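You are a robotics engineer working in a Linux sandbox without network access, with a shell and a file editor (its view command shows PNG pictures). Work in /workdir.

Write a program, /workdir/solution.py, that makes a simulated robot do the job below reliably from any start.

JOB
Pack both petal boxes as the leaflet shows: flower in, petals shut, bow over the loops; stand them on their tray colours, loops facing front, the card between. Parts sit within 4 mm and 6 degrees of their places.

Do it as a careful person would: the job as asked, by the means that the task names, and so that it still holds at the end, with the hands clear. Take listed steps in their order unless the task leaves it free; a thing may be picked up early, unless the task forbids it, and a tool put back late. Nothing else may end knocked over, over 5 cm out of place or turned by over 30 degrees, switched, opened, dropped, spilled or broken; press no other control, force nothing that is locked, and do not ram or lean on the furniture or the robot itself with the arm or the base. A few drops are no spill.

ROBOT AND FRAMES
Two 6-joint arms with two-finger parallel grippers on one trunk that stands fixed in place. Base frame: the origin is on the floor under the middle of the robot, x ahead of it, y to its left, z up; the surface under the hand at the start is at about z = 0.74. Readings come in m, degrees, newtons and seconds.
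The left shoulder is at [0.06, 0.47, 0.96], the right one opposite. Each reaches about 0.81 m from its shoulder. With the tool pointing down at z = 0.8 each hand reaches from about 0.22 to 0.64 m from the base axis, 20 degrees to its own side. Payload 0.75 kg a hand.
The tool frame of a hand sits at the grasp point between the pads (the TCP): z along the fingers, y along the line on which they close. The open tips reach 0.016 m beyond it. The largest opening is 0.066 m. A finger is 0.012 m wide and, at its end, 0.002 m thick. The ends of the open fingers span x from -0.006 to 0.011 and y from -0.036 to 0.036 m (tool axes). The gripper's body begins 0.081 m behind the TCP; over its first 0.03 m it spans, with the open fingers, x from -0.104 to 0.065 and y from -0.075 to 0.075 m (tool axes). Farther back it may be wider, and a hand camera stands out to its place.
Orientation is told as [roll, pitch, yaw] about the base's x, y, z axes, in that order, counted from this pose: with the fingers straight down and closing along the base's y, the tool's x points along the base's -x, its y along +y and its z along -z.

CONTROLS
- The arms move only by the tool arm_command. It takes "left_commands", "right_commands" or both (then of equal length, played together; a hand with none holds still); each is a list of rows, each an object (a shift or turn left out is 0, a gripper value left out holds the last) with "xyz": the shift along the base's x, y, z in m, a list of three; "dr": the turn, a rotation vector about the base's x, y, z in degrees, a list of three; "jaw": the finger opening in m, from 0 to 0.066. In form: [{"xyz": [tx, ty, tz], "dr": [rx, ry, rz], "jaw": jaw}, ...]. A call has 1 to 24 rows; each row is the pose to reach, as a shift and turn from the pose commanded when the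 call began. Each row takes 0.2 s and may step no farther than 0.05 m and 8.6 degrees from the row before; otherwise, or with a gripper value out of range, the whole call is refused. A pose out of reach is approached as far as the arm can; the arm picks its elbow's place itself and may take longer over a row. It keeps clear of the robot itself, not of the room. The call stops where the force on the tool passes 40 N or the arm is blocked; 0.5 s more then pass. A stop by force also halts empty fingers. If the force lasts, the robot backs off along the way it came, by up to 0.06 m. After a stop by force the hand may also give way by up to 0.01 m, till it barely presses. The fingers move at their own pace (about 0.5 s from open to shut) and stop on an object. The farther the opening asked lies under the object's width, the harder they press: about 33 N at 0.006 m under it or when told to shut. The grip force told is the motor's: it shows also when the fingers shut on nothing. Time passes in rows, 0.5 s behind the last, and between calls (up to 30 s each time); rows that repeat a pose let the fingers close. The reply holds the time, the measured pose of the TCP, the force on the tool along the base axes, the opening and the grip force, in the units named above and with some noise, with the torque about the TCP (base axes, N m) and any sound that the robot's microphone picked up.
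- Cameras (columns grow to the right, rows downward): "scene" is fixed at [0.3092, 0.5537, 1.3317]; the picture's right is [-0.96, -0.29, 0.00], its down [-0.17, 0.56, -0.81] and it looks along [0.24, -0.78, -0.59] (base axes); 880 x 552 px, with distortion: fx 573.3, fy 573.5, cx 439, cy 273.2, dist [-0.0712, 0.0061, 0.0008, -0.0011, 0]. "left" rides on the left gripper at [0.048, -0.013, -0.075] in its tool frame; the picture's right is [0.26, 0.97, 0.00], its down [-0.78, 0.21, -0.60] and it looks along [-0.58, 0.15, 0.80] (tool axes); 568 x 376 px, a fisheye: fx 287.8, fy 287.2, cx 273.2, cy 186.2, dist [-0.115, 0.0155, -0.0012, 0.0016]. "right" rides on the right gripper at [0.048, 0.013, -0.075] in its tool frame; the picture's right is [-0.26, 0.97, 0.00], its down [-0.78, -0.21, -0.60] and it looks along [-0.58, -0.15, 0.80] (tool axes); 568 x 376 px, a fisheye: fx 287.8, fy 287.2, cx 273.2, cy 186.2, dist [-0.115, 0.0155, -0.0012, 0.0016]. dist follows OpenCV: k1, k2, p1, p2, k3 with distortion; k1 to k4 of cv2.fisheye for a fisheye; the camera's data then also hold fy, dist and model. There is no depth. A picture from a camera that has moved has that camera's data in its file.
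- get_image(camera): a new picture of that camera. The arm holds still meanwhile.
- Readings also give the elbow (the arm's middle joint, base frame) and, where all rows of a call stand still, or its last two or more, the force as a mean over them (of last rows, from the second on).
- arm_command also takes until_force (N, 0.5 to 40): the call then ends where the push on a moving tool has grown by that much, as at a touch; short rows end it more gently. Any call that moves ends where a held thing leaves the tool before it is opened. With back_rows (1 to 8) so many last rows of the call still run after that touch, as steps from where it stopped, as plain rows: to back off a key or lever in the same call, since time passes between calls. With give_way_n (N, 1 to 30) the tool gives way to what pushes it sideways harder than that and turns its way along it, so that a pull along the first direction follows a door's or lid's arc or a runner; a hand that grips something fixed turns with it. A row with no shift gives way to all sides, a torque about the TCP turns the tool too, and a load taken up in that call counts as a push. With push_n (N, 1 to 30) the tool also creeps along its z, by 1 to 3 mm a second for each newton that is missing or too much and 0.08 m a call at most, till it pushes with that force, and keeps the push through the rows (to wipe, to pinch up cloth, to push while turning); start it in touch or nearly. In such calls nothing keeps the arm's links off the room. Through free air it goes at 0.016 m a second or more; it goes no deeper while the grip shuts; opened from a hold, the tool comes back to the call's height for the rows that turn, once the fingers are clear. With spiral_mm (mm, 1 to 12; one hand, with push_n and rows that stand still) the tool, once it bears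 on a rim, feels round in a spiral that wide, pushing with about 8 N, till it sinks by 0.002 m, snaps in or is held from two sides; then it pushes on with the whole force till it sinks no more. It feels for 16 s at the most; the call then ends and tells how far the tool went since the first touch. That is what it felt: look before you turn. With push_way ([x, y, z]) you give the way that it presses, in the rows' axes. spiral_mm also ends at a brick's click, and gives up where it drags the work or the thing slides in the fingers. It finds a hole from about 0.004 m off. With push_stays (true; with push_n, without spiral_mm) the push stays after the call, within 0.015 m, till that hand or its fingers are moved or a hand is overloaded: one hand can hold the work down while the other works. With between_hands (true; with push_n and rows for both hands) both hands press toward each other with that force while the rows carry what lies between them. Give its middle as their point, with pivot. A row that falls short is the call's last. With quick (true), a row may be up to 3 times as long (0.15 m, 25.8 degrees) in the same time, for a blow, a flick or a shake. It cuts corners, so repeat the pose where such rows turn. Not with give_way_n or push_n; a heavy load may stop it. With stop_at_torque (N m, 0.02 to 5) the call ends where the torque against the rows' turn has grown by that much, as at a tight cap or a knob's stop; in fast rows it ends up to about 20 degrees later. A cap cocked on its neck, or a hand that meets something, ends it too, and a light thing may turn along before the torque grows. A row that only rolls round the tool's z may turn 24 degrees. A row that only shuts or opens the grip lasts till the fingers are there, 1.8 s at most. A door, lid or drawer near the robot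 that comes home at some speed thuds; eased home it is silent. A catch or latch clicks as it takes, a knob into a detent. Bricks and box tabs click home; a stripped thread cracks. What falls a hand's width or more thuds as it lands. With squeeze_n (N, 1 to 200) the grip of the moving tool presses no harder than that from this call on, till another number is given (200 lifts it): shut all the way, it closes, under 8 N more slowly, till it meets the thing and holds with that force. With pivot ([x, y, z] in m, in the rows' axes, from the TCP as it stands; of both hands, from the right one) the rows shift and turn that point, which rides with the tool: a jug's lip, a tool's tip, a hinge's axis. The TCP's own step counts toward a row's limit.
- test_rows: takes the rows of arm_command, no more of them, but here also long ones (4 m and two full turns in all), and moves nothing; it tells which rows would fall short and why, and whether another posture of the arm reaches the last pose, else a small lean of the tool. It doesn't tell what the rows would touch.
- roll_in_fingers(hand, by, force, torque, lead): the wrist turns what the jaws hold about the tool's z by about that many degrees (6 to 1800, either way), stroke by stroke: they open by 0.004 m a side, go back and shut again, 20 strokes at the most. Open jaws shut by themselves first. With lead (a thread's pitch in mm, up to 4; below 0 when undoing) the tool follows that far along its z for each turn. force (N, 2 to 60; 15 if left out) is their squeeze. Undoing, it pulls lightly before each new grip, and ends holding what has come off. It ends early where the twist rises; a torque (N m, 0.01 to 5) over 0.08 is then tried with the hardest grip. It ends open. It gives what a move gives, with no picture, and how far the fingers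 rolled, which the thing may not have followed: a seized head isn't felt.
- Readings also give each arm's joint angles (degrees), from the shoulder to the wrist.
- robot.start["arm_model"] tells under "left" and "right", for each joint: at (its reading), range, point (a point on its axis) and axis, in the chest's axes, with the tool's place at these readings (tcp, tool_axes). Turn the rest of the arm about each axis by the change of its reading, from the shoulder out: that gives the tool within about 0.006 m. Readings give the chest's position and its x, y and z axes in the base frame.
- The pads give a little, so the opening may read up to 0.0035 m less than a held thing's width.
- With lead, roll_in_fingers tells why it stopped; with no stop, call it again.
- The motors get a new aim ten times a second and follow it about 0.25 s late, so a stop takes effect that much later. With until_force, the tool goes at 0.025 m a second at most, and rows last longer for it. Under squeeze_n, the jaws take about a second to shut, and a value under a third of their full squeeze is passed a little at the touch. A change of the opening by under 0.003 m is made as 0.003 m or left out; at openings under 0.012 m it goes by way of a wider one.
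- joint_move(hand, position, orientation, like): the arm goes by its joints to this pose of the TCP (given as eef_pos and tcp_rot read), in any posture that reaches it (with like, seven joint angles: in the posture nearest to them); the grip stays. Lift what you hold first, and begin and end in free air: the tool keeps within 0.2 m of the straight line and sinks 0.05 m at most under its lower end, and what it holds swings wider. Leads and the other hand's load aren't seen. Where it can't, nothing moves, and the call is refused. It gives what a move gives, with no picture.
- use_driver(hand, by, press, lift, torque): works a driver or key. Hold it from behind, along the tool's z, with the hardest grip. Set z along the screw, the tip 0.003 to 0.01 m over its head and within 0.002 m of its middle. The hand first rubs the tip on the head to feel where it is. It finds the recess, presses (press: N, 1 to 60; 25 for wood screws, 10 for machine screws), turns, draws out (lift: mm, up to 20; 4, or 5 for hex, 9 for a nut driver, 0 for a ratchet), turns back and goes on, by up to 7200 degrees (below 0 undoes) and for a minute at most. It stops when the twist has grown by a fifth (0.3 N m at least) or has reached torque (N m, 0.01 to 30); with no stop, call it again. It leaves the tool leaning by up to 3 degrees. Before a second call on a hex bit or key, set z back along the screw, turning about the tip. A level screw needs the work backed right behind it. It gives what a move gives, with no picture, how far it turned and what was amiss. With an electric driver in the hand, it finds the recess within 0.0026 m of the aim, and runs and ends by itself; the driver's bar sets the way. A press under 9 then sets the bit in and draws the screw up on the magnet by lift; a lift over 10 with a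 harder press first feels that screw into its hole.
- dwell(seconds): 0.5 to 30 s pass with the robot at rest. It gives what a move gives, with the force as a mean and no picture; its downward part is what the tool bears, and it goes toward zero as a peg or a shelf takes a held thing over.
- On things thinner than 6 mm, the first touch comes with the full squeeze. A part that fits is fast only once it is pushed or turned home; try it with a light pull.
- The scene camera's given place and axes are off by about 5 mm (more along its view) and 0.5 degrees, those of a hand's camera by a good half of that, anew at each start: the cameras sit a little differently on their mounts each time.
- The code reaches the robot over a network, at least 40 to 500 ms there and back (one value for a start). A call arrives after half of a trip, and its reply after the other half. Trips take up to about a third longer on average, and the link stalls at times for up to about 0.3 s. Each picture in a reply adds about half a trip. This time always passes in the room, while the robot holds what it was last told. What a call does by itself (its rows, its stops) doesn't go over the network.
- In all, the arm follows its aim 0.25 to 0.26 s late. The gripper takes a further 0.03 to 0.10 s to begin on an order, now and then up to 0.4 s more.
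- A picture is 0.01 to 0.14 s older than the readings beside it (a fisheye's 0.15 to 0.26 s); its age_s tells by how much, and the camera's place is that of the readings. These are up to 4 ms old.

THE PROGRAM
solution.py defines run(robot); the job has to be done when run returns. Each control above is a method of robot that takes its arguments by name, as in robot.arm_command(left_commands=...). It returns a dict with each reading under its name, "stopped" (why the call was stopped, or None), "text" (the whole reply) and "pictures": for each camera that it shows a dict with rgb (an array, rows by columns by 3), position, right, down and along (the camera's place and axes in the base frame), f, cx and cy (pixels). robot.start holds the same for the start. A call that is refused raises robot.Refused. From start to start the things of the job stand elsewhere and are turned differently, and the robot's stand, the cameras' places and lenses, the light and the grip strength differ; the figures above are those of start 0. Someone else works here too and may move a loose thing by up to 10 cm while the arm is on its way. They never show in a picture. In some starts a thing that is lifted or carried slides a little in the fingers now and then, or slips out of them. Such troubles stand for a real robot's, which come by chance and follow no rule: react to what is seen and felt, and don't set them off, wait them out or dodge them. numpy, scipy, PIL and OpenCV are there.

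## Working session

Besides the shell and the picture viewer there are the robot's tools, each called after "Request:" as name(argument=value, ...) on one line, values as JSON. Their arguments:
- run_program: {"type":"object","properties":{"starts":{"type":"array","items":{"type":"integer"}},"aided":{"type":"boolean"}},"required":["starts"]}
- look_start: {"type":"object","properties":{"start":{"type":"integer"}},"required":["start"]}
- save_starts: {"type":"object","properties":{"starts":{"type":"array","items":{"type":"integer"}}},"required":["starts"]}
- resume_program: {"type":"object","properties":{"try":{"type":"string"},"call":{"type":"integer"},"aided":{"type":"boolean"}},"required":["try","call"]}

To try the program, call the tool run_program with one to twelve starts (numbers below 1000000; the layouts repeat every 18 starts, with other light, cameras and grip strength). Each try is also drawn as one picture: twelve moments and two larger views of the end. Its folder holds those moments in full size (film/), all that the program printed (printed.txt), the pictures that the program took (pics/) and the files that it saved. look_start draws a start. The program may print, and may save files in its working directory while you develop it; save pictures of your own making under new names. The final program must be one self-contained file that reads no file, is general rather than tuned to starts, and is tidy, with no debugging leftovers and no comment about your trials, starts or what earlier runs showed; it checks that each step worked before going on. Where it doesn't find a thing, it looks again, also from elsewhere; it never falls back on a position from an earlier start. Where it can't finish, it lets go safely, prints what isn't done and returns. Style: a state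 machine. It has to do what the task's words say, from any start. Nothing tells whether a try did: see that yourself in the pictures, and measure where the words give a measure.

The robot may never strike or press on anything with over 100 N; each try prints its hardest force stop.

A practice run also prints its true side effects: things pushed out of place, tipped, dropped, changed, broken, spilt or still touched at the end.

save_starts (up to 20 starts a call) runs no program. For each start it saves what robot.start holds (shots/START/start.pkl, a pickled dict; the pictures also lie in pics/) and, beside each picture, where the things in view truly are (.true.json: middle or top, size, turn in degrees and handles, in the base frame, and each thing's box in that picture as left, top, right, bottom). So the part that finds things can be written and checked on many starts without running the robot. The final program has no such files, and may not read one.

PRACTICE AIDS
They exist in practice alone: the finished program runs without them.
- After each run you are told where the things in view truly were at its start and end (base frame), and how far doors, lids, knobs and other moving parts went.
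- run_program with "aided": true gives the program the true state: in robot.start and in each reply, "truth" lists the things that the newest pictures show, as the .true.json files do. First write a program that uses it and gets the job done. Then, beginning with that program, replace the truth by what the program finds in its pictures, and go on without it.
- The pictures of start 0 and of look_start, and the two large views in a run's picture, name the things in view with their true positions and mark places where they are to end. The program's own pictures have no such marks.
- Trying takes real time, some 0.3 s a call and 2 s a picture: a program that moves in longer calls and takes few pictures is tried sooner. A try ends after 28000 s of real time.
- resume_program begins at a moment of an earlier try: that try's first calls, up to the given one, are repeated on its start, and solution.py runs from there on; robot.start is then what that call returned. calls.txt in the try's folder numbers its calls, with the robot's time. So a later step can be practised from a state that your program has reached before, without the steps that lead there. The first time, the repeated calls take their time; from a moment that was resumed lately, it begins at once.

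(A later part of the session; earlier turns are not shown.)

```bash
cd /workdir; cat src/c_moves.py src/e_run.py
```

```text
# ---------------------------------------------------------------- where a hand can be

def at_tip(tip, R):
    """The tool pose that has the fingers' ends at this point."""
    return np.asarray(tip, float) - R @ TIP, R


def tip_of(pose):
    return pose[0] + pose[1] @ TIP


def drawn_back(pose, by):
    return pose[0] - pose[1][:, 2] * by, pose[1]


def raised(pose, by):
    return pose[0] + UP * by, pose[1]


def no_lower(pose, height):
    return raised(pose, max(0.0, height - tip_of(pose)[2]))


def carried(pose, start, end):
    """Where a pose goes that rides on a frame which moves from start to end."""
    spin = end[1] @ start[1].T
    return end[0] + spin @ (pose[0] - start[0]), spin @ pose[1]


HAND_CORNERS = np.array([[x, y * side, z] for x, y, z in ((0.03, 0.075, -0.065), (-0.03, 0.075, -0.065), (0.03, 0.075, -0.11),
                                                          (-0.03, 0.075, -0.11), (0.068, 0.03, -0.07), (0.068, 0.03, -0.11),
                                                          (-0.112, 0.021, -0.1)) for side in (-1, 1)])
STAND_FRONT, STAND_TOP = 0.179, 0.864       # the robot's own stand, with a margin


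def strain(hand, pose):
    """How awkward a pose is for an arm; infinite where the arm cannot take it."""
    found = postures(hand, *pose)
    wrist, corners = pose[0] - HAND * pose[1][:, 2], pose[0] + HAND_CORNERS @ pose[1].T
    if (not found or not within_limits(found[0]) or abs(found[0][5]) > 162 or found[0][4] < 15 or wrist[0] < 0.19
            or np.any((corners[:, 0] < STAND_FRONT) & (corners[:, 2] < STAND_TOP))):
        return np.inf
    stretch = np.linalg.norm(wrist - shoulder(hand))
    return (max(0, stretch - 0.52) / 0.04) ** 2 + (max(0, 0.25 - wrist[0]) / 0.05) ** 2 + (found[0][5] / 160) ** 4


def gap(pose, jaw, points):
    """About how far the hand stays from the points."""
    x, y, z = ((points - pose[0]) @ pose[1]).T
    y, back = np.abs(y) - jaw / 2, TIP[2] - z
    fingers = np.max([-0.0013 - 0.33 * back - x, x - 0.0088 - 0.21 * back, -y, y - 0.002 - 0.39 * back, -back], 0)
    body = np.max([np.abs(x) - 0.027, y - 0.045, 0.071 - back], 0)
    cameras = np.max([x - 0.068, -0.113 - x, y + jaw / 2 - 0.03, np.where(x > 0, 0.085, 0.11) - back], 0)
    return min(fingers.min(), body.min(), cameras.min())


def crowding(pose, jaw, points):
    room = gap(pose, jaw, points)
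    return np.inf if room < 0.002 else (max(0, 0.012 - room) / 0.004) ** 2


def from_line(points, a, b):
    """The level distances of points from the line between a and b."""
    way = (b - a)[:2]
    t = np.clip((points[:, :2] - a[:2]) @ way / (way @ way + 1e-9), 0, 1)
    return np.linalg.norm(points[:, :2] - a[:2] - t[:, None] * way, axis=1)


# ---------------------------------------------------------------- how things are gripped

Grip = namedtuple("Grip", "jaw squeeze widths release radius hang")
GRIPS = {"box": Grip(0.02, 10, (-1, 0.004), 0.02, 0.1, 0.035),
         "shut box": Grip(OPEN, 6, (0.049, 0.058), OPEN, 0.04, 0),
         "flower": Grip(0.056, 6, (0.028, 0.041), 0.047, 0.02, 0),
         "bow": Grip(0.06, 8, (0.02, 0.056), 0.058, 0.03, 0),
         "card": Grip(0.024, 10, (-1, 0.005), 0.016, 0.036, 0.002),
         "tray": Grip(0.042, 10, (0.046, 0.067), 0.042, 0.14, 0)}
Transfer = namedtuple("Transfer", "cost hand pick goal")
Held = namedtuple("Held", "hand name grip inside")      # inside: the thing's frame in the tool's


def leaning(point, low, axes, leans):
    """Grips about a point, leaning round the line on which the fingers close, with the tips down to low."""
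    for R in (axes, axes @ Rz(180)):
        for lean in leans:
            tool = R @ Ry(lean)
            depth = (point[2] - low - 0.005 * abs(np.sin(np.radians(lean)))) / -tool[2, 2]
            yield (lean / 22) ** 2, at_tip(point + tool[:, 2] * depth, tool)


def grips(name, values):
    """The poses in which a thing can be taken, each with a cost."""
    kind, (p, R) = kind_of(name), frame(values)
    if kind == "box":
        for k in (1, 3):
            origin, axes = petal_frame(k, values[6 + k])
            tip = p + R @ (origin + axes @ [0.0095, 0, 0.044])
            for roll in (90, -90):
                for lean in (0, 12, -12):
                    yield (lean / 10) ** 2, at_tip(tip, R @ pointing(90 * k + 180, 15, roll) @ Ry(lean))
    elif kind == "flower":
        waist, low = (0.015, 0.007) if name == "rose" else (0.008, 0.003)
        for toward in range(0, 180, 30):
            yield from leaning(p + UP * waist, p[2] + low, pointing(toward, 0), (0, 15, -15, 30, -30))
    elif kind == "bow":
        for across, extra in ((0, 0), (90, 8)):
            for cost, pose in leaning(p + UP * 0.006, p[2] + 0.003, R @ Rz(across) @ DOWN, (0, 12, -12, 24, -24, 36, -36)):
                yield cost + extra, pose
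    elif kind == "card":
        for tilt in (0, 4, -4, 8, -8):
            for cost, pose in leaning(p + UP * 0.044, p[2] + 0.034, R @ turn([tilt, 0, 0]) @ DOWN, (0, 10, -10, 20, -20, 30, -30)):
                yield cost + (tilt / 4) ** 2, pose
    else:
        for x in POCKET_AT.values():
            for diagonal in (45, -45):
                yield from leaning(p + R @ [x, 0, 0.013], p[2] + 0.008, R @ pointing(diagonal, 0), range(-40, 41, 10))


# The leaflet leans away at the back of the table.
LEAFLET = np.array([[0.63 + 0.55 * z, y, TABLE + z] for z in np.arange(0.02, 0.27, 0.03) for y in np.arange(-0.24, 0.3, 0.03)])


class Hands:
    """Moves the hands round what stands on the table, and takes things from place to place."""

    def __init__(self, robot):
        self.arms = Arms(robot)
        self.eyes = Eyes(robot, self.arms)
        self.world = self.eyes.world
        self.holder = None          # the frame of the card's holder
        self.holding = None
        self.taken_from = None      # the held thing's frame when it was taken
        self.slipped = False        # whether the robot has felt it leave the fingers
        self.packed = set()         # things that have become part of a box

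    def points(self, name, values=None):
        """Points on a thing."""
        values = self.world[name] if values is None else values
        if name == "tray":
            return placed(TRAY, *frame(values))[1]
        return np.vstack([shape[1] for shape in looks_of(name, values, UP).values()])

    def obstacles(self, *but):
        known = [self.points(name) for name in THINGS if self.eyes.sightings[name] and name not in (*but, *self.packed)]
        return np.vstack(known + [LEAFLET] + ([placed(HOLDER, *self.holder)[1]] if self.holder else []))

    def together(self, paths, step=0.02, **options):
        """Move hands through their waypoints."""
        stop = self.arms.play({hand: self.arms.plan(hand, path, step) for hand, path in paths.items()}, **options)
        if stop:
            self.slipped |= "left the tool" in stop
            raise Trouble(f"a move was stopped: {stop}")

    def go(self, hand, *waypoints, **options):
        self.together({hand: waypoints}, **options)

    def hover(self, hand, pose):
        """Stop exactly at a pose in free air."""
        self.go(hand, pose, pose)
        self.arms.settle({hand: pose})

    def rest_pose(self, hand):
        return at_tip([0.27, -0.45 * SIDE[hand], TABLE + 0.2], pointing(0, 0))

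    def park(self, hand):
        if np.linalg.norm(self.arms[hand].pose[0] - self.rest_pose(hand)[0]) > 0.03:
            self.travel(hand, self.rest_pose(hand), alone=False)

    def travel(self, hand, goal, jaw=OPEN, alone=True):
        """Take an empty hand to a pose, over whatever stands between."""
        if alone:
            self.park(OTHER[hand])
        start, points = self.arms[hand].pose, self.obstacles()
        far = np.linalg.norm(start[0] - goal[0]) > 0.06 or np.linalg.norm(turn_of(goal[1] @ start[1].T)) > 25
        if not far:
            return self.go(hand, (*goal, jaw))
        self.eyes.new_posture(hand)
        near = (from_line(points, start[0], goal[0]) < 0.11) & (points[:, 2] < TABLE + 0.11) & (points[:, 0] < 0.63)
        height = max(points[near, 2], default=TABLE) + 0.04
        start = self.arms[hand].pose
        out = drawn_back(start, min(0.05, max(0, height - tip_of(start)[2])))
        ends = [postures(hand, *no_lower(pose, height)) for pose in (out, goal)]
        if not all(ends):
            raise Trouble(f"the {hand} arm cannot rise over the things")
        a, b = ends[0][0], ends[1][0]
        fine = [no_lower(forward(hand, a + (b - a) * t), height) for t in np.linspace(0, 1, 41)]
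        effort = np.cumsum([max(np.linalg.norm(p[0] - q[0]) / 0.038, np.linalg.norm(turn_of(p[1] @ q[1].T)) / 6.8)
                            for p, q in zip(fine, fine[1:])])
        shares = np.interp(np.linspace(0, effort[-1], int(effort[-1]) + 2), np.r_[0, effort], np.linspace(0, 1, 41))
        across = [(*no_lower(forward(hand, a + (b - a) * t), height), jaw) for t in shares]
        self.go(hand, out, across[0][:2], *across, across[-1], (*goal, jaw), step=0.042)

    def look(self, hand, *names):
        """Take a picture with a hand's camera; gives those of the things that show."""
        view = self.eyes.view(hand)
        return [name for name in names if self.eyes.sight(view, name)]

    def route(self, hand, name, start, end):
        """Waypoints that carry a thing level and low from one tool pose to above another, or None."""
        grip, points = GRIPS[kind_of(name)], self.obstacles(name)
        away = from_line(points, tip_of(start), tip_of(end))
        if kind_of(name) == "box":
            away = away - 0.05
        under = max(points[(away < grip.radius + 0.012) & (points[:, 0] < 0.63), 2], default=TABLE)
        beside = max(points[(away < 0.12) & (points[:, 0] < 0.63), 2], default=TABLE)
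        above = {"box": 0.04, "card": 0.036}.get(kind_of(name), 0.007) + grip.hang
        height = max(under + above + 0.014, beside - 0.045, tip_of(start)[2] + 0.02 + grip.hang, tip_of(end)[2] + 0.025 + grip.hang)
        start, end = no_lower(start, height), no_lower(end, height)
        spin = heading((end[1] @ start[1].T)[:, 0])
        rest = turn_of(end[1] @ (Rz(spin) @ start[1]).T)
        for way in (spin, spin - 360 * np.sign(spin)):
            count = int(max(np.linalg.norm(end[0] - start[0]) / 0.026, abs(way) / 6.5)) + 1
            poses = [at_tip(tip_of(start) + (tip_of(end) - tip_of(start)) * t, turn(rest * t) @ Rz(way * t) @ start[1])
                     for t in np.linspace(0, 1, count + 1)]
            if all(strain(hand, pose) < np.inf for pose in poses) and self.arms[hand].joint_path(poses, postures(hand, *start)[0]):
                return poses
        return None

    def plan(self, name, goals, *hosts):
        """The easiest way to take a thing to one of the goals (cost, frame), or None; hosts are to receive it."""
        values, points = self.world[name], self.obstacles(name, *hosts)
        kind, now = kind_of(name), frame(values)
        jaw, goals = GRIPS[kind].jaw, sorted(goals, key=lambda goal: goal[0])
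        picks = []
        for cost, pose in grips(name, values):
            costs = {hand: cost + strain(hand, pose) + 0.2 * strain(hand, drawn_back(pose, 0.08)) for hand in SIDE}
            if min(costs.values()) < np.inf:
                near = crowding(pose, jaw, points)
                picks += [(cost + near, hand, pose) for hand, cost in costs.items()]
        best = Transfer(1e3, None, None, None)
        for cost, hand, pose in sorted(picks, key=lambda pick: pick[0]):
            for extra, goal in goals:
                if cost + extra >= best.cost:
                    break
                place = carried(pose, now, goal)
                total = cost + extra + strain(hand, place) + np.linalg.norm(turn_of(goal[1] @ now[1].T)) / 200
                if total < best.cost:
                    total += crowding(place, GRIPS[kind].release, points)
                if total < best.cost and (kind == "tray" or self.route(hand, name, pose, place)):
                    best = Transfer(total, hand, pose, goal)
        return best if best.hand else None

    def reach_for(self, name, goals, *hosts):
        """Bring a hand before a thing and look at it there, until it is where the grip was planned for."""
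        for _ in range(4):
            transfer = self.plan(name, goals, *hosts)
            if transfer is None:
                raise Trouble(f"no grip takes the {name} where it is to go")
            before = frame(self.world[name])
            self.travel(transfer.hand, drawn_back(transfer.pick, 0.09 if kind_of(name) in ("box", "tray") else 0.07))
            if not self.look(transfer.hand, name):
                self.eyes.lose(name)
                raise Trouble(f"the {name} is not where it was")
            now = frame(self.world[name])
            if np.linalg.norm(now[0] - before[0]) < 0.012 and np.linalg.norm(turn_of(now[1] @ before[1].T)) < 7:
                return transfer._replace(pick=carried(transfer.pick, before, now))
        raise Trouble(f"the {name} does not stay in place")

    def close_on(self, name, transfer):
        hand, grip = transfer.hand, GRIPS[kind_of(name)]
        before = (*drawn_back(transfer.pick, 0.028), grip.jaw)
        self.go(hand, before, before, before, squeeze_n=grip.squeeze)
        self.go(hand, transfer.pick, step=0.008)
        width = self.arms.jaw(hand, OPEN if name == "tray" else 0, squeeze_n=grip.squeeze)
        if not grip.widths[0] < width < grip.widths[1]:
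            self.arms.jaw(hand, grip.jaw)
            raise Trouble(f"the grip on the {name} is {width * 1000:.0f} mm wide")
        self.hold(hand, name, grip)

    def hold(self, hand, name, grip):
        """Note how a thing sits between the fingers."""
        self.taken_from, self.slipped = frame(self.world[name]), False
        self.holding = Held(hand, name, grip, carried(self.taken_from, self.arms[hand].pose, (np.zeros(3), np.eye(3))))

    def still_held(self):
        """The fingers' width tells it, but not for thin card."""
        least = self.holding.grip.widths[0]
        return self.arms[self.holding.hand].width > least if least > 0 else not self.slipped

    def feel_held(self):
        if not self.still_held():
            raise Trouble(f"the {self.holding.name} has slipped out of the fingers")

    def held_frame(self):
        return carried(self.holding.inside, (np.zeros(3), np.eye(3)), self.arms[self.holding.hand].pose)

    def pose_for(self, goal):
        """The tool pose that puts the held thing into this frame."""
        return carried((np.zeros(3), np.eye(3)), self.holding.inside, goal)

    def expect(self, name, where, spread, more=None):
        """Believe a thing to be in this frame, give or take the spread of its six values and of its petals."""
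        values, (p, R) = self.world[name], where
        yaw = heading(R[:, 0])
        lean = turn_of(R @ Rz(-yaw))
        more = values[6:] if more is None else more
        self.world.put(name, np.r_[p, yaw, lean[:2], more], np.r_[spread[:6], [spread[6] if kind_of(name) == "box" else 0.0005] * len(more)])

    def check_held(self, *others):
        """Note how the thing sits in the fingers, and look at others; gives those of them that show."""
        hand, name = self.holding[:2]
        self.feel_held()
        kind, view = kind_of(name), self.eyes.view(hand)
        seen = [other for other in others if self.eyes.sight(view, other)]
        self.expect(name, self.held_frame(), [0.003] * 3 + [0.1 if kind == "flower" else 3] * 3 + [2], [0.0] if kind == "card" else None)
        fit = self.world.fit(view, name, self.world[name], (24, 16, 10, 6, 4, 3))
        if fit.fitting < 0.5 or fit.in_sight < 0.2:
            raise Trouble(f"the {name} does not show in the fingers")
        camera, (at, axes) = self.world.camera(view, fit.x), mounted(hand, self.world[hand + " mount"])
        self.holding = self.holding._replace(inside=carried(frame(fit.x[self.world.at[name]]), camera, (at, axes)))
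        return seen

    def carry(self, goal):
        """Lift the held thing and bring it over its goal."""
        hand, name = self.holding[:2]
        route = self.route(hand, name, self.arms[hand].pose, self.pose_for(goal))
        if route is None:
            raise Trouble(f"the {name} cannot be carried to its goal")
        self.eyes.loose.discard(name)
        self.go(hand, route[0], step=0.012)
        self.feel_held()
        self.eyes.new_posture(hand)
        self.go(hand, *route, step=0.035)
        self.feel_held()

    def let_go(self, spread):
        """Open the fingers, draw the hand back and expect the thing where it was let go."""
        hand, name, grip, _ = self.holding
        kind, where = kind_of(name), self.held_frame()
        self.arms.jaw(hand, grip.release)
        self.holding = None
        pose = self.arms[hand].pose
        self.go(hand, drawn_back(pose, 0.03), step=0.01)
        self.go(hand, (*drawn_back(pose, 0.09 if kind in ("box", "tray") else 0.07), OPEN), squeeze_n=200)
        self.expect(name, where, spread)


# ---------------------------------------------------------------- the state machine

class State(Enum):
    WAKE = "cameras calibrated"
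    SURVEY = "parts found"
    CLEAR = "room made for the tray"
    FETCH_TRAY = "tray within reach of both hands"
    SET_OUT = "{} box set out"
    FLOWER = "flower in the {} box"
    SINK = "{} box's petals raised"
    SHUT = "petals shut"
    BOW = "bow over the {} box's loops"
    STAND = "{} box on its colour, loops facing front"
    RESHUT = "petals shut after the turn"
    CARD = "card between the boxes"
    UPRIGHT = "card upright"
    TIGHTEN = "petals shut at the end"
    CHECK = "last check"
    RECOVER = "hands emptied after a trouble"
    FINISH = "hands clear"
    END = ""


Task = namedtuple("Task", "state colour", defaults=[None])
PLAN = [Task(State.WAKE), Task(State.SURVEY), Task(State.CLEAR), Task(State.FETCH_TRAY),
        *[Task(state, colour) for colour in POCKET_AT for state in (State.SET_OUT, State.FLOWER, State.SINK)],
        Task(State.SHUT),
        *[Task(state, colour) for state in (State.BOW, State.STAND) for colour in POCKET_AT],
        Task(State.RESHUT), Task(State.CARD), Task(State.UPRIGHT), Task(State.TIGHTEN), Task(State.CHECK)]
TRIES = 5       # how often one task may fail before the job is given up


class Job:
    """Goes from task to task of the plan; a trouble leads by way of RECOVER back to the first that is not done."""

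    def __init__(self, robot):
        self.packer = packer = Packer(robot)
        self.amiss = (Trouble, robot.Refused)
        self.task, self.done, self.failures = PLAN[0], set(), Counter()
        self.actions = {
            State.WAKE: packer.wake, State.SURVEY: packer.survey, State.CLEAR: packer.clear,
            State.FETCH_TRAY: packer.fetch_tray, State.SET_OUT: packer.set_out, State.FLOWER: packer.flower,
            State.SINK: packer.sink, State.SHUT: packer.shut, State.BOW: packer.bow, State.STAND: packer.stand,
            State.RESHUT: packer.shut, State.CARD: packer.card, State.UPRIGHT: packer.upright,
            State.TIGHTEN: packer.tighten, State.CHECK: self.check, State.RECOVER: self.recover,
            State.FINISH: packer.let_all_go}

    def check(self):
        """Touching the card eases the petals, so they are then tightened and checked once more."""
        if self.packer.upright():
            self.done.discard(Task(State.TIGHTEN))
            raise Trouble("the card had leant over")

    def recover(self):
        """Things may have moved, and a bow only goes over loops that are still together."""
        if self.left_to_do()[0].state is State.BOW:
            self.done.discard(Task(State.SHUT))
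        self.done -= {Task(State.SURVEY), Task(State.CLEAR), Task(State.FETCH_TRAY)}
        self.packer.let_all_go()

    def left_to_do(self):
        return [task for task in PLAN if task not in self.done]

    def step(self):
        task = self.task
        try:
            self.actions[task.state](*filter(None, [task.colour]))
        except self.amiss as trouble:
            print(f"{task.state.name}: {trouble}")
            self.failures[task] += 1
            if self.failures[task] < TRIES:
                self.task = task if task.state is State.FINISH else Task(State.RECOVER)
            else:
                self.task = Task(State.END if task.state is State.FINISH else State.FINISH)
        else:
            self.done.add(task)
            self.task = Task(State.END) if task.state is State.FINISH else (self.left_to_do() or [Task(State.FINISH)])[0]


def run(robot):
    job = Job(robot)
    while job.task.state is not State.END:
        job.step()
    undone = [task.state.value.format(task.colour) for task in job.left_to_do()]
    print("Not done: " + "; ".join(undone) if undone else "Both boxes are packed and on the tray, the card between them.")
```

```bash
cd /workdir; cat src/d_job.py
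```

```text
# ---------------------------------------------------------------- the job

FLOWER_OF = {"green": "rose", "pink": "peony"}
BENCH = np.array([0.33, 0.0, TABLE])     # here both hands can point straight down into the tray
RESTING = 0.016                          # height of an open box's floor as it rests on a pocket's rim
ABOVE, PINCH, BOW_SEAT = 0.105, 0.022, 0.058     # heights over a box's floor: fingers to look and to pinch, the bow
WEDGED, PLAY = 4.0, 9.7                  # a box's twist when it is wedged in its pocket; what both side petals then gape together
NEARLY_SHUT, SHUT = 7.0, 5.5             # the most that a side petal may gape during the work, and at its end


def from_rectangle(points, where, half):
    """The level distances of points from a rectangle in a frame."""
    return np.linalg.norm(np.maximum(np.abs((points - where[0]) @ where[1])[:, :2] - half, 0), axis=1)


def side_profile(angle):
    """Distances from the box's middle, and heights, along a side petal."""
    origin, axes = petal_frame(0, angle)
    return (origin + SIDE_EDGE @ axes.T).T[::2]


def petal_tips(box):
    return [side_profile(angle)[0, -1] for angle in box[[7, 9]]]


def pocket_under(box):
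    """The middle of the floor of the pocket against whose walls a box's petals lean."""
    out = (POCKET_RIM - POCKET_FLOOR) * np.sin(np.radians(box[6:]))
    return np.r_[box[:2], TABLE + POCKET_FLOOR] + Rz(box[3]) @ np.r_[out[:2] - out[2:], 0] / 2


def nearest(goals, to):
    return min(goals, key=lambda goal: np.abs(goal[1][1] - to[1]).sum())[1]


class Packer(Hands):
    """The steps of the job; each checks its own outcome and raises Trouble where it is amiss."""

    def __init__(self, robot):
        super().__init__(robot)
        self.robot = robot
        self.tray_fetched = False
        self.bows = {}              # the bow that sits on each box
        self.wedged = set()         # the boxes whose pockets keep them shut
        self.surveys = 0

    # ------------------------------------------------------------ looking

    def missing(self, names=THINGS):
        return [name for name in names if self.eyes.sightings[name] < 2]

    def take_in(self, view):
        for name in THINGS:
            if name in self.eyes.loose:
                self.eyes.sight(view, name)
        if self.eyes.sightings["card"] and "card" in self.eyes.loose:
            card = self.world["card"]
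            self.holder = np.r_[card[:2], TABLE], Rz(card[3])

    def wake(self):
        start = self.robot.start["pictures"]
        for hand in SIDE:
            self.eyes.view(hand, start[hand])
        self.take_in(self.eyes.view("scene", start["scene"]))
        for hand in SIDE:
            self.arms.jump(hand, postures(hand, *raised(self.rest_pose(hand), 0.025))[0])

    def survey(self):
        """Look over the table, each time from other places; after the first time only until nothing is missing."""
        self.take_in(self.eyes.view("scene"))
        lower, aside = 0.03 * (self.surveys % 3), 20 * (self.surveys % 2)
        for hand, side in SIDE.items():
            for x, y, yaw, tilt in ((0.26, 0.12, 15, 0), (0.38, 0.15, 60, 15), (0.5, 0.28, -15, 0), (0.52, 0.36, 105, 0)):
                if self.missing() or not self.surveys:
                    self.travel(hand, at_tip([x, -y * side, TABLE + 0.26 - lower], pointing((yaw - aside) * side, tilt)))
                    self.take_in(self.eyes.view(hand))
        self.surveys += 1
        if self.missing(THINGS if self.tray_fetched else ("green box", "pink box", "tray", "card")):
            raise Trouble("not found: " + ", ".join(self.missing()))

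    # ------------------------------------------------------------ making room

    def bench(self):
        """The tray's frame while it is worked on."""
        return BENCH, Rz(90 * np.sign(wrap(self.world["tray"][3])))

    def lane(self, start, end):
        """Frames along which the tray slides clear of the card's holder."""
        holder = placed(HOLDER, *self.holder)[1]
        lanes = []
        for corner in ((start[0] + end[0]) / 2, np.r_[start[0][0], end[0][1:]], np.r_[end[0][0], start[0][1:]]):
            middle = corner, turn(turn_of(end[1] @ start[1].T) / 2) @ start[1]
            frames = [start] + between(start, middle, 0.012, 2) + between(middle, end, 0.012, 2)
            lanes.append((min(0.015, *(from_rectangle(holder, where, (0.1325, 0.041)).min() for where in frames)), frames))
        return max(lanes, key=lambda lane: lane[0])[1]

    def room_left(self, points):
        """How far points stay from the places that the tray and the open boxes on it need."""
        lane = [] if self.tray_fetched else self.lane(frame(self.world["tray"]), self.bench())[::2]
        return np.min([from_rectangle(points, self.bench(), half) for half in ((0.19, 0.04), (0.14, 0.075))]
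                      + [from_rectangle(points, where, (0.1325, 0.041)) for where in lane], 0)

    def pocket(self, colour, z=0.0):
        p, R = frame(self.world["tray"])
        return p + R @ [POCKET_AT[colour], 0, z]

    def side_of(self, colour):
        """1 where this colour's pocket lies to the left on the bench, -1 to the right."""
        return np.sign(self.bench()[1][1, 0] * POCKET_AT[colour])

    def bow_of(self, colour):
        spare = [name for name in BOWS if name not in self.bows.values()]
        return self.bows.get(colour) or max(spare, key=lambda name: self.world[name][1] * self.side_of(colour))

    def free_spots(self, name, toward, in_lane=False):
        """Goals on the table for a thing, the cheaper the nearer to a point."""
        kind, now = kind_of(name), self.world[name]
        others = cKDTree(self.obstacles(name)[:, :2])
        own = self.points(name, lying(name)[0])[::7]
        middles = np.array([[x, y, TABLE] for x in np.arange(0.25, 0.56, 0.025) for y in np.arange(-0.425, 0.43, 0.025)])
        away = np.linalg.norm(middles[:, :2] - toward, axis=1)
        goals = []
        for yaw in range(0, 180, 45 if kind == "box" else 180):
            outlines = (middles[:, None] + own @ Rz(yaw).T) * [1, 1, 0]
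            apart = others.query(outlines[..., :2])[0].min(1)
            free = (apart > 0.018) & (np.abs(outlines[..., 1]).max(1) < 0.465) & (outlines[..., 0].min(1) > STAND_FRONT + 0.008)
            if in_lane:
                free &= away < np.linalg.norm(now[:2] - toward) - 0.05
            else:
                free &= self.room_left(outlines.reshape(-1, 3)).reshape(len(middles), -1).min(1) > 0.024
            costs = 12 * away + 60 * np.maximum(0, 0.045 - apart)
            turns = (yaw, yaw + 180) if kind == "box" else now[3] + np.arange(0, 360, 45)
            goals += [(cost, (middle, Rz(a))) for cost, middle in zip(costs[free], middles[free]) for a in turns]
        return goals

    def set_aside(self, name, goals, *hosts):
        transfer = self.reach_for(name, goals, *hosts)
        self.close_on(name, transfer)
        self.carry(transfer.goal)
        self.go(transfer.hand, raised(self.pose_for(transfer.goal), 0.001), step=0.01)
        self.let_go([0.005, 0.005, 0.0003, 4, 0.2, 0.2, 4])
        self.lay_flat(name)
        if not self.look(transfer.hand, name):
            self.eyes.fallen.add(name)
            self.eyes.lose(name)
            raise Trouble(f"the {name} is not where it was put")

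    def lay_flat(self, name):
        """Believe a thing to lie on the table, about where it is thought to be."""
        values, spread = lying(name)
        values[[0, 1, 3]], spread[:2] = self.world[name][[0, 1, 3]], 0.006
        self.world.put(name, values, spread * np.r_[1, 1, 1, 0.5, 1, 1, [2] * (len(values) - 6)])
        self.eyes.loose.add(name)
        self.eyes.fallen.discard(name)

    def ways_to_clear(self, blocking, bays):
        """Moves that make way, as (thing, goals, the most it may cost), the most useful first."""
        boxes = [name for name in blocking if kind_of(name) == "box"]
        small = [name for name in bays if kind_of(name) != "box" and self.eyes.sightings[name]]
        for name in boxes:
            yield name, self.free_spots(name, bays[name]), 6
        for box in boxes:
            for name in small:
                if np.linalg.norm(self.world[name][:2] - bays[box]) < 0.11:
                    yield name, [goal for goal in self.free_spots(name, bays[box] * 1.3)
                                 if np.linalg.norm(goal[1][0][:2] - bays[box]) > 0.135], 12
            yield box, self.free_spots(box, bays[box], in_lane=True), 12
        for name in blocking:
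            yield name, self.free_spots(name, bays[name]), np.inf

    def bay(self, colour):
        """About where things wait for the arm that packs this box."""
        return np.array([0.3, 0.3 * self.side_of(colour)])

    def bays(self):
        return {name: self.bay(colour) for colour, flower in FLOWER_OF.items()
                for name in (colour + " box", flower, self.bow_of(colour)) if name in self.eyes.loose}

    def blocking(self):
        """The things that lie on the table in the tray's way."""
        return [name for name in THINGS if name in self.bays() and self.eyes.sightings[name]
                and (self.world[name][2] < TABLE + 0.01 or not self.tray_fetched) and self.room_left(self.points(name)).min() < 0.012]

    def on_bench(self):
        p, R = frame(self.world["tray"])
        return np.linalg.norm(p - BENCH) < 0.02 and abs(turn_of(R @ self.bench()[1].T)[2]) < 8

    def clear(self):
        """Move the things that lie in the tray's way."""
        if all(colour + " box" in self.eyes.loose for colour in POCKET_AT):
            self.tray_fetched = self.on_bench()
        for _ in range(14):
            for name, goals, limit in self.ways_to_clear(self.blocking(), self.bays()):
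                transfer = self.plan(name, goals)
                if transfer and transfer.cost < limit:
                    self.set_aside(name, goals)
                    break
            else:
                break
        if self.blocking():
            raise Trouble("cannot clear away: " + ", ".join(self.blocking()))
        if self.missing():
            raise Trouble("not found: " + ", ".join(self.missing()))

    def fetch_tray(self):
        """Open the fingers into the corners of a pocket and slide the tray to the bench."""
        if self.tray_fetched:
            return
        self.take_in(self.eyes.view("scene"))
        transfer = self.reach_for("tray", [(0, self.bench())])
        if self.blocking():
            raise Trouble("in the tray's way: " + ", ".join(self.blocking()))
        hand, start = transfer.hand, frame(self.world["tray"])
        self.close_on("tray", transfer)
        self.go(hand, *[self.pose_for(where) for where in self.lane(start, transfer.goal)], free=False)
        self.let_go([0.005, 0.005, 0.0003, 3, 0.2, 0.2])
        self.lay_flat("tray")
        if not self.look(hand, "tray"):
            self.eyes.lose("tray")
            raise Trouble("the tray is not where it was slid")
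        if not self.on_bench():
            raise Trouble("the tray did not come along")
        self.tray_fetched = True

    # ------------------------------------------------------------ the flowers

    def within_reach(self, name, goals, colour):
        """Hand a thing over by way of the table where no arm takes it to its goal with ease."""
        transfer = self.plan(name, goals, colour + " box")
        if name in self.eyes.loose and (transfer is None or transfer.cost > 7):
            self.set_aside(name, self.free_spots(name, self.bay(colour)), colour + " box")

    def set_out(self, colour):
        """Rest the open box on its pocket, with the loops along the tray."""
        name = colour + " box"

        def goals():
            return [(0, (self.pocket(colour, RESTING), Rz(self.world["tray"][3] + a))) for a in (0, 180)]
        self.within_reach(name, goals(), colour)
        for _ in range(4):
            transfer = self.reach_for(name, goals())
            hand = transfer.hand
            self.close_on(name, transfer)
            self.carry(transfer.goal)
            before = self.pocket(colour)
            self.look(hand, "tray")
            if np.linalg.norm(self.pocket(colour) - before) > 0.02:
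                raise Trouble("the tray has been moved")
            place = self.pose_for(nearest(goals(), transfer.goal))
            self.hover(hand, raised(place, 0.03))
            self.go(hand, raised(place, 0.002), step=0.008)
            self.let_go([0.003, 0.003, 0.0007, 3, 2, 2, 9])
            if name not in self.look(hand, name, "tray"):
                self.eyes.lose(name)
                raise Trouble(f"the {name} is not on its pocket")
            box = self.world[name]
            if (np.linalg.norm((box[:3] - self.pocket(colour))[:2]) < 0.0035 and np.hypot(*box[4:6]) < 5
                    and abs(wrap(box[3] - self.world["tray"][3], 180)) < 4):
                return
        raise Trouble(f"the {name} does not sit square on its pocket")

    def flower(self, colour):
        """Stand the flower in the middle of the box."""
        name, box = FLOWER_OF[colour], colour + " box"

        def goals():
            return [(0, (self.world[box][:3] + UP * 0.001, Rz(self.world[name][3] + a))) for a in range(0, 360, 30)]
        self.within_reach(name, goals(), colour)
        for _ in range(4):
            transfer = self.reach_for(name, goals(), box)
            hand = transfer.hand
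            self.close_on(name, transfer)
            self.carry(transfer.goal)
            self.check_held(box)
            place = self.pose_for((self.world[box][:3] + UP * 0.001, transfer.goal[1]))
            self.hover(hand, raised(place, 0.01))
            self.go(hand, place, step=0.005)
            self.let_go([0.003, 0.003, 0.001, 0.1, 0.1, 0.1])
            if len(self.look(hand, box, name)) < 2:
                raise Trouble(f"the {name} does not show in its box")
            if np.linalg.norm(self.world[name][:2] - self.world[box][:2]) < 0.0025:
                return self.packed.add(name)
        raise Trouble(f"the {name} does not stand in the middle of its box")

    # ------------------------------------------------------------ the petals

    def hand_of(self, colour):
        return "left" if self.side_of(colour) > 0 else "right"

    def faces_front(self, colour):
        return abs(wrap(self.world[colour + " box"][3] - self.world["tray"][3], 180)) > 45

    def twist_of(self, colour):
        """How far a box is from square with its pocket."""
        return wrap(self.world[colour + " box"][3] - self.world["tray"][3], 90)

    def tool_over(self, colour, twist=None):
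        """Tool axes that close on a box's side petals and leave room for the other hand."""
        yaw = self.world[colour + " box"][3] + (0 if twist is None else twist - self.twist_of(colour))
        wish = 0 if self.faces_front(colour) else 90 * self.side_of(colour)
        return pointing(wish + wrap(yaw - wish, 180), 0)

    def see_box(self, hand, colour):
        name = colour + " box"
        self.world.loosen(name, [0.001, 0.001, 0.0003, 1.5, 0, 0, 4, 4, 4, 4])
        if not self.look(hand, name):
            raise Trouble(f"the {name} does not show on the tray")

    def over_box(self, colour, alone=True):
        """Bring its hand over a box and look at it from there."""
        name, hand = colour + " box", self.hand_of(colour)
        for _ in range(3):
            place = self.world[name][:3]
            self.travel(hand, at_tip(place + UP * ABOVE, self.tool_over(colour)), alone=alone)
            self.see_box(hand, colour)
            if np.linalg.norm(self.world[name][:3] - place) < 0.008:
                return hand
        raise Trouble(f"the {name} does not stay in place")

    def sink(self, colour):
        """Press the box down into its pocket, whose rim raises the petals."""
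        name, height = colour + " box", FLOWERS[FLOWER_OF[colour]][0][..., 2].max()
        hand = self.over_box(colour)
        for deeper in (0.001, 0.003, 0.005):
            box = self.world[name]
            R, floor = self.tool_over(colour) @ Ry(3), np.r_[box[:2], TABLE + POCKET_FLOOR]
            self.arms.jaw(hand, 0)
            self.go(hand, at_tip(box[:3] + UP * (height + 0.008), R), step=0.012)
            self.go(hand, *[at_tip(floor + UP * (height - deeper), R)] * 2, step=0.002, free=False)
            self.go(hand, at_tip(floor + UP * ABOVE, R), (*at_tip(floor + UP * ABOVE, R), OPEN), step=0.012)
            self.expect(name, (floor + UP * 0.002, Rz(box[3])), [0.002, 0.002, 0.0015, 2, 1.5, 1.5, 7], [17] * 4)
            self.see_box(hand, colour)
            if sum(petal_tips(self.world[name])) < OPEN - 0.006:
                return
        raise Trouble(f"the {name}'s petals stay too wide for the fingers")

    def straddle(self, *colours):
        """Slide the fingers down the outside of the boxes' side petals."""
        radii, heights = side_profile(9)
        paths, goals = {}, {}
        for colour in colours:
            box, hand, R = self.world[colour + " box"], self.hand_of(colour), self.tool_over(colour)
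            tips, floor = petal_tips(box), pocket_under(box)
            between_tips = box[:3] + Rz(box[3]) @ [0, (tips[0] - tips[1]) / 2, 0]
            narrowest = OPEN if colour in self.wedged else 0.055
            paths[hand] = [at_tip(between_tips + UP * z, R) for z in (0.09, 0.078, 0.066, 0.066, 0.052)] + [
                (*at_tip(floor + UP * z, R), np.clip(2 * np.interp(z, heights, radii) + 0.003, narrowest, OPEN))
                for z in np.arange(0.052, PINCH, -0.004)]
            goals[hand] = at_tip(floor + UP * PINCH, R)
            self.expect(colour + " box", (floor, Rz(box[3])), [0.001] * 3 + [1] * 4, [0] * 4)
        self.together(paths, free=False, squeeze_n=5)
        self.together({hand: [goal, goal] for hand, goal in goals.items()})
        self.arms.settle(goals)

    def pinch(self, *colours):
        """Press the side petals shut."""
        hands, grip = [self.hand_of(colour) for colour in colours], GRIPS["shut box"]
        self.wedged -= set(colours)
        self.arms.jaws(hands, 0, squeeze_n=grip.squeeze)
        for hand in hands:
            if not grip.widths[0] < self.arms[hand].width < grip.widths[1]:
                self.arms.jaws(hands, OPEN, 2)
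                raise Trouble(f"the {hand} hand's grip on its box is {self.arms[hand].width * 1000:.0f} mm wide")

    def rise(self, *colours):
        """Draw the open fingers up from round the boxes."""
        self.together({self.hand_of(colour): [raised(self.arms[self.hand_of(colour)].pose, z) for z in np.linspace(0, ABOVE - PINCH, 7)]
                       for colour in colours}, squeeze_n=200)

    def twist(self, angles, **options):
        """Turn both hands about their boxes, against each other so that the tray stays, to these angles from square."""
        self.together({self.hand_of(colour): [at_tip(self.world[colour + " box"][:3] + UP * PINCH,
                                                     self.tool_over(colour, angle * self.side_of(colour))) for angle in angles]
                       for colour in POCKET_AT}, **options)

    def wedge(self, squeeze, back):
        """Twist the pinched boxes until their pockets' walls keep all petals shut, and ease the fingers off."""
        self.twist((WEDGED, 7, 10, 10), free=False, squeeze_n=squeeze)
        self.arms.nudge(5, {hand: [-back] * 2 for hand in SIDE})
        self.arms.jaws(SIDE, 0, 2, squeeze_n=1.5)
        self.arms.jaws(SIDE, OPEN, 2)
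        self.wedged = set(POCKET_AT)
        for colour in POCKET_AT:
            box = self.world[colour + " box"]
            self.expect(colour + " box", (box[:3], Rz(box[3] + WEDGED * self.side_of(colour) - self.twist_of(colour))), [0.001] * 3 + [1] * 4)

    def side_petals(self, colour):
        """Measure the side petals' angles of a box that stands between its hand's fingers."""
        name, view = colour + " box", self.eyes.view(self.hand_of(colour))
        box = gauge(view, self.world.camera(view), colour, self.world[name])
        if box is None or box[7] + box[9] < PLAY - 1:
            return np.full(2, np.inf)
        self.expect(name, (np.r_[box[:2], TABLE + POCKET_FLOOR], Rz(box[3])), [0.001, 0.001, 0.0003, 1, 0.2, 0.2, 1], box[6:])
        return box[[7, 9]]

    def gape(self):
        """The widest angle of a side petal; the boxes also tell where the tray has crept."""
        widest = max(self.side_petals(colour).max() for colour in POCKET_AT)
        green, pink = (pocket_under(self.world[colour + " box"]) for colour in POCKET_AT)
        self.expect("tray", (np.r_[(green + pink)[:2] / 2, TABLE], Rz(heading(pink - green))), [0.002, 0.002, 0.0003, 1, 0.2, 0.2])
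        return widest

    def shut(self, limit=NEARLY_SHUT):
        """Press the side petals shut, then the loop petals; again and again until none gapes by more than the limit."""
        for colour in sorted(POCKET_AT, key=lambda colour: abs(self.arms[self.hand_of(colour)].pose[0][1])):
            self.over_box(colour, alone=False)
        self.straddle(*POCKET_AT)
        widest = self.gape() if len(self.wedged) == 2 else np.inf
        for squeeze, back in ((20, 3), (10, 0)) * 3:
            if widest <= limit:
                break
            if self.wedged:
                self.twist([WEDGED] * 3)
            self.pinch(*POCKET_AT)
            self.wedge(squeeze, back)
            widest = self.gape()
        self.rise(*POCKET_AT)
        if widest > limit:
            raise Trouble("the petals do not stay shut")

    def tighten(self):
        self.shut(SHUT)

    # ------------------------------------------------------------ bows, places and card

    def seat_of_bow(self, colour, yaw=0):
        box = self.world[colour + " box"]
        return box[:3] + UP * BOW_SEAT, Rz(box[3] + yaw)

    def slide_in(self, goal, height, deeper, step):
        """Lower the held thing straight into a frame from a height; gives whether it went in, else it is raised again."""
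        hand, place = self.holding.hand, self.pose_for(goal)
        self.go(hand, raised(place, height + 0.007))
        self.hover(hand, raised(place, height))
        self.go(hand, *[raised(place, -deeper)] * 2, step=step, free=False)
        if self.arms[hand].pose[0][2] < place[0][2] + 0.005:
            return True
        self.go(hand, raised(place, height + 0.007), step=0.01, free=False)
        return False

    def bow(self, colour):
        """Slide a bow down over both loops."""
        name, box = self.bow_of(colour), colour + " box"

        def goals():
            return [(0, self.seat_of_bow(colour, a)) for a in (0, 180)]
        self.within_reach(name, goals(), colour)
        transfer = self.reach_for(name, goals(), box)
        hand = transfer.hand
        self.close_on(name, transfer)
        self.carry(transfer.goal)
        p, R = self.arms[hand].pose
        for back in (0.03, 0.045, 0.015):
            self.go(hand, (p - back * R[:, 0] * [1, 1, 0], R))
            if self.check_held(box) and self.slide_in(nearest(goals(), transfer.goal), 0.033, 0.002, 0.004):
                break
        else:
            raise Trouble(f"the bow does not slide over the {box}'s loops")
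        self.let_go([0.002, 0.002, 0.002, 3, 3, 3])
        if name not in self.look(hand, box, name) or np.linalg.norm(self.world[name][:3] - self.seat_of_bow(colour)[0]) > 0.005:
            raise Trouble(f"the bow does not sit on the {box}")
        self.packed.add(name)
        self.bows[colour] = name

    def stand(self, colour):
        """Lift the box out of its pocket and stand it there with the loops facing front."""
        name, hand = colour + " box", self.over_box(colour)
        if self.faces_front(colour):
            return
        self.straddle(colour)
        self.pinch(colour)
        self.hold(hand, name, GRIPS["shut box"])
        floor, yaw = self.world[name][:3], self.world[name][3] - self.twist_of(colour)
        turned = yaw - 90 * self.side_of(colour)
        self.go(hand, *[self.pose_for((floor + UP * z, Rz(a))) for z, a in ((0, yaw), (0.021, yaw), (0.021, yaw), (0.021, turned))],
                step=0.007)
        for _ in range(3):
            self.check_held()
            if self.slide_in((floor, Rz(turned)), 0.016, 0.001, 0.003):
                break
        else:
            raise Trouble(f"the {name} does not go into its pocket")
        self.holding = None
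        self.arms.jaw(hand, OPEN, 2)
        self.rise(colour)
        self.expect(name, (floor, Rz(turned)), [0.002, 0.002, 0.0003, 1.5, 0.2, 0.2, 1], [0, 15, 0, 15])
        self.see_box(hand, colour)

    def card(self):
        """Stand the card in the tray's slot, turned until its ends touch both walls, which then keep it upright."""
        def goal(turned=0):
            tray, yaw = self.world["tray"], self.world["card"][3]
            return tray[:3] + UP * POCKET_FLOOR, Rz(yaw + wrap(tray[3] - yaw, 180) + turned)
        transfer = self.reach_for("card", [(0, goal())])
        hand = transfer.hand
        self.close_on("card", transfer)
        self.carry(transfer.goal)
        p, R = raised(self.pose_for(transfer.goal), 0.035)
        for back in (0, 0.012, -0.012, 0.006):
            self.go(hand, (p, R), (p - R[:, 1] * HAND_CAMERA[hand][0][1] - back * R[:, 0] * [1, 1, 0], R))
            if self.check_held("tray") and self.slide_in(goal(), 0.016, 0, 0.002):
                break
        else:
            raise Trouble("the card does not go into its slot")
        self.go(hand, *[self.pose_for(goal(4))] * 2, free=False)
        self.arms.jaw(hand, 0, 2, squeeze_n=1.5)
        self.let_go([0.002, 0.002, 0.002, 2, 3, 3])

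    def card_lean(self):
        """Look along the card from above; gives by how much it leans."""
        hand, (middle, axes) = self.hand_of("pink"), frame(self.world["tray"])
        p, R = at_tip(middle + UP * 0.096, pointing(-90 * SIDE[hand] + wrap(heading(axes[:, 0]) - 90, 180), 0))
        self.travel(hand, (p - R[:, 1] * HAND_CAMERA[hand][0][1], R))
        view, fits = self.eyes.view(hand), []
        for lean in (-8, -4, 0, 4, 8):
            leant = axes @ turn([lean, 0, 0])
            self.expect("card", (middle + UP * POCKET_RIM - leant[:, 2] * (POCKET_RIM - POCKET_FLOOR), leant),
                        [0.002, 0.002, 0.0005, 1.5, 3, 3], [TRAY_TOP - POCKET_FLOOR])
            fits.append(self.world.fit(view, "card", self.world["card"], (12, 8, 5, 3, 3)))
        best = max(fits, key=lambda fit: fit.fitting * fit.in_sight)
        if best.fitting < 0.55 or best.in_sight < 0.5:
            raise Trouble("the card does not stand in its slot")
        self.eyes.accept("card", best)
        return abs(np.degrees(np.arcsin(frame(self.world["card"])[1][:, 2] @ axes[:, 1])))

    def upright(self):
        """Set the card anew while it leans; gives whether it had to be touched."""
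        for touches in range(3):
            if self.card_lean() < 4.8:
                return touches > 0
            self.card()
        raise Trouble("the card does not stay upright")

    # ------------------------------------------------------------ after a trouble

    def put_back(self):
        """Set a thing that is still held down where it was taken; one that has slipped out is to be sought."""
        hand, name, grip, _ = self.holding
        if self.still_held() and name != "tray":
            self.carry(self.taken_from)
            self.go(hand, self.pose_for(self.taken_from), step=0.005, free=False)
        self.let_go([0.005, 0.005, 0.001, 4, 2, 2, 6])
        if grip is GRIPS["shut box"]:
            self.expect(name, (self.taken_from[0], Rz(self.world[name][3])), [0.003, 0.003, 0.001, 6, 1, 1, 6], [0, 15, 0, 15])
        else:
            self.eyes.lose(name)

    def let_all_go(self):
        """Empty both hands and take them out of the way."""
        if self.holding:
            self.put_back()
        for hand in SIDE:
            pose = self.arms[hand].pose
            if tip_of(pose)[2] < TABLE + 0.11:
                self.go(hand, drawn_back(pose, TABLE + 0.11 - tip_of(pose)[2]), step=0.012, free=False)
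            self.arms.jaw(hand, OPEN, squeeze_n=200)
        for hand in SIDE:
            self.park(hand)
```

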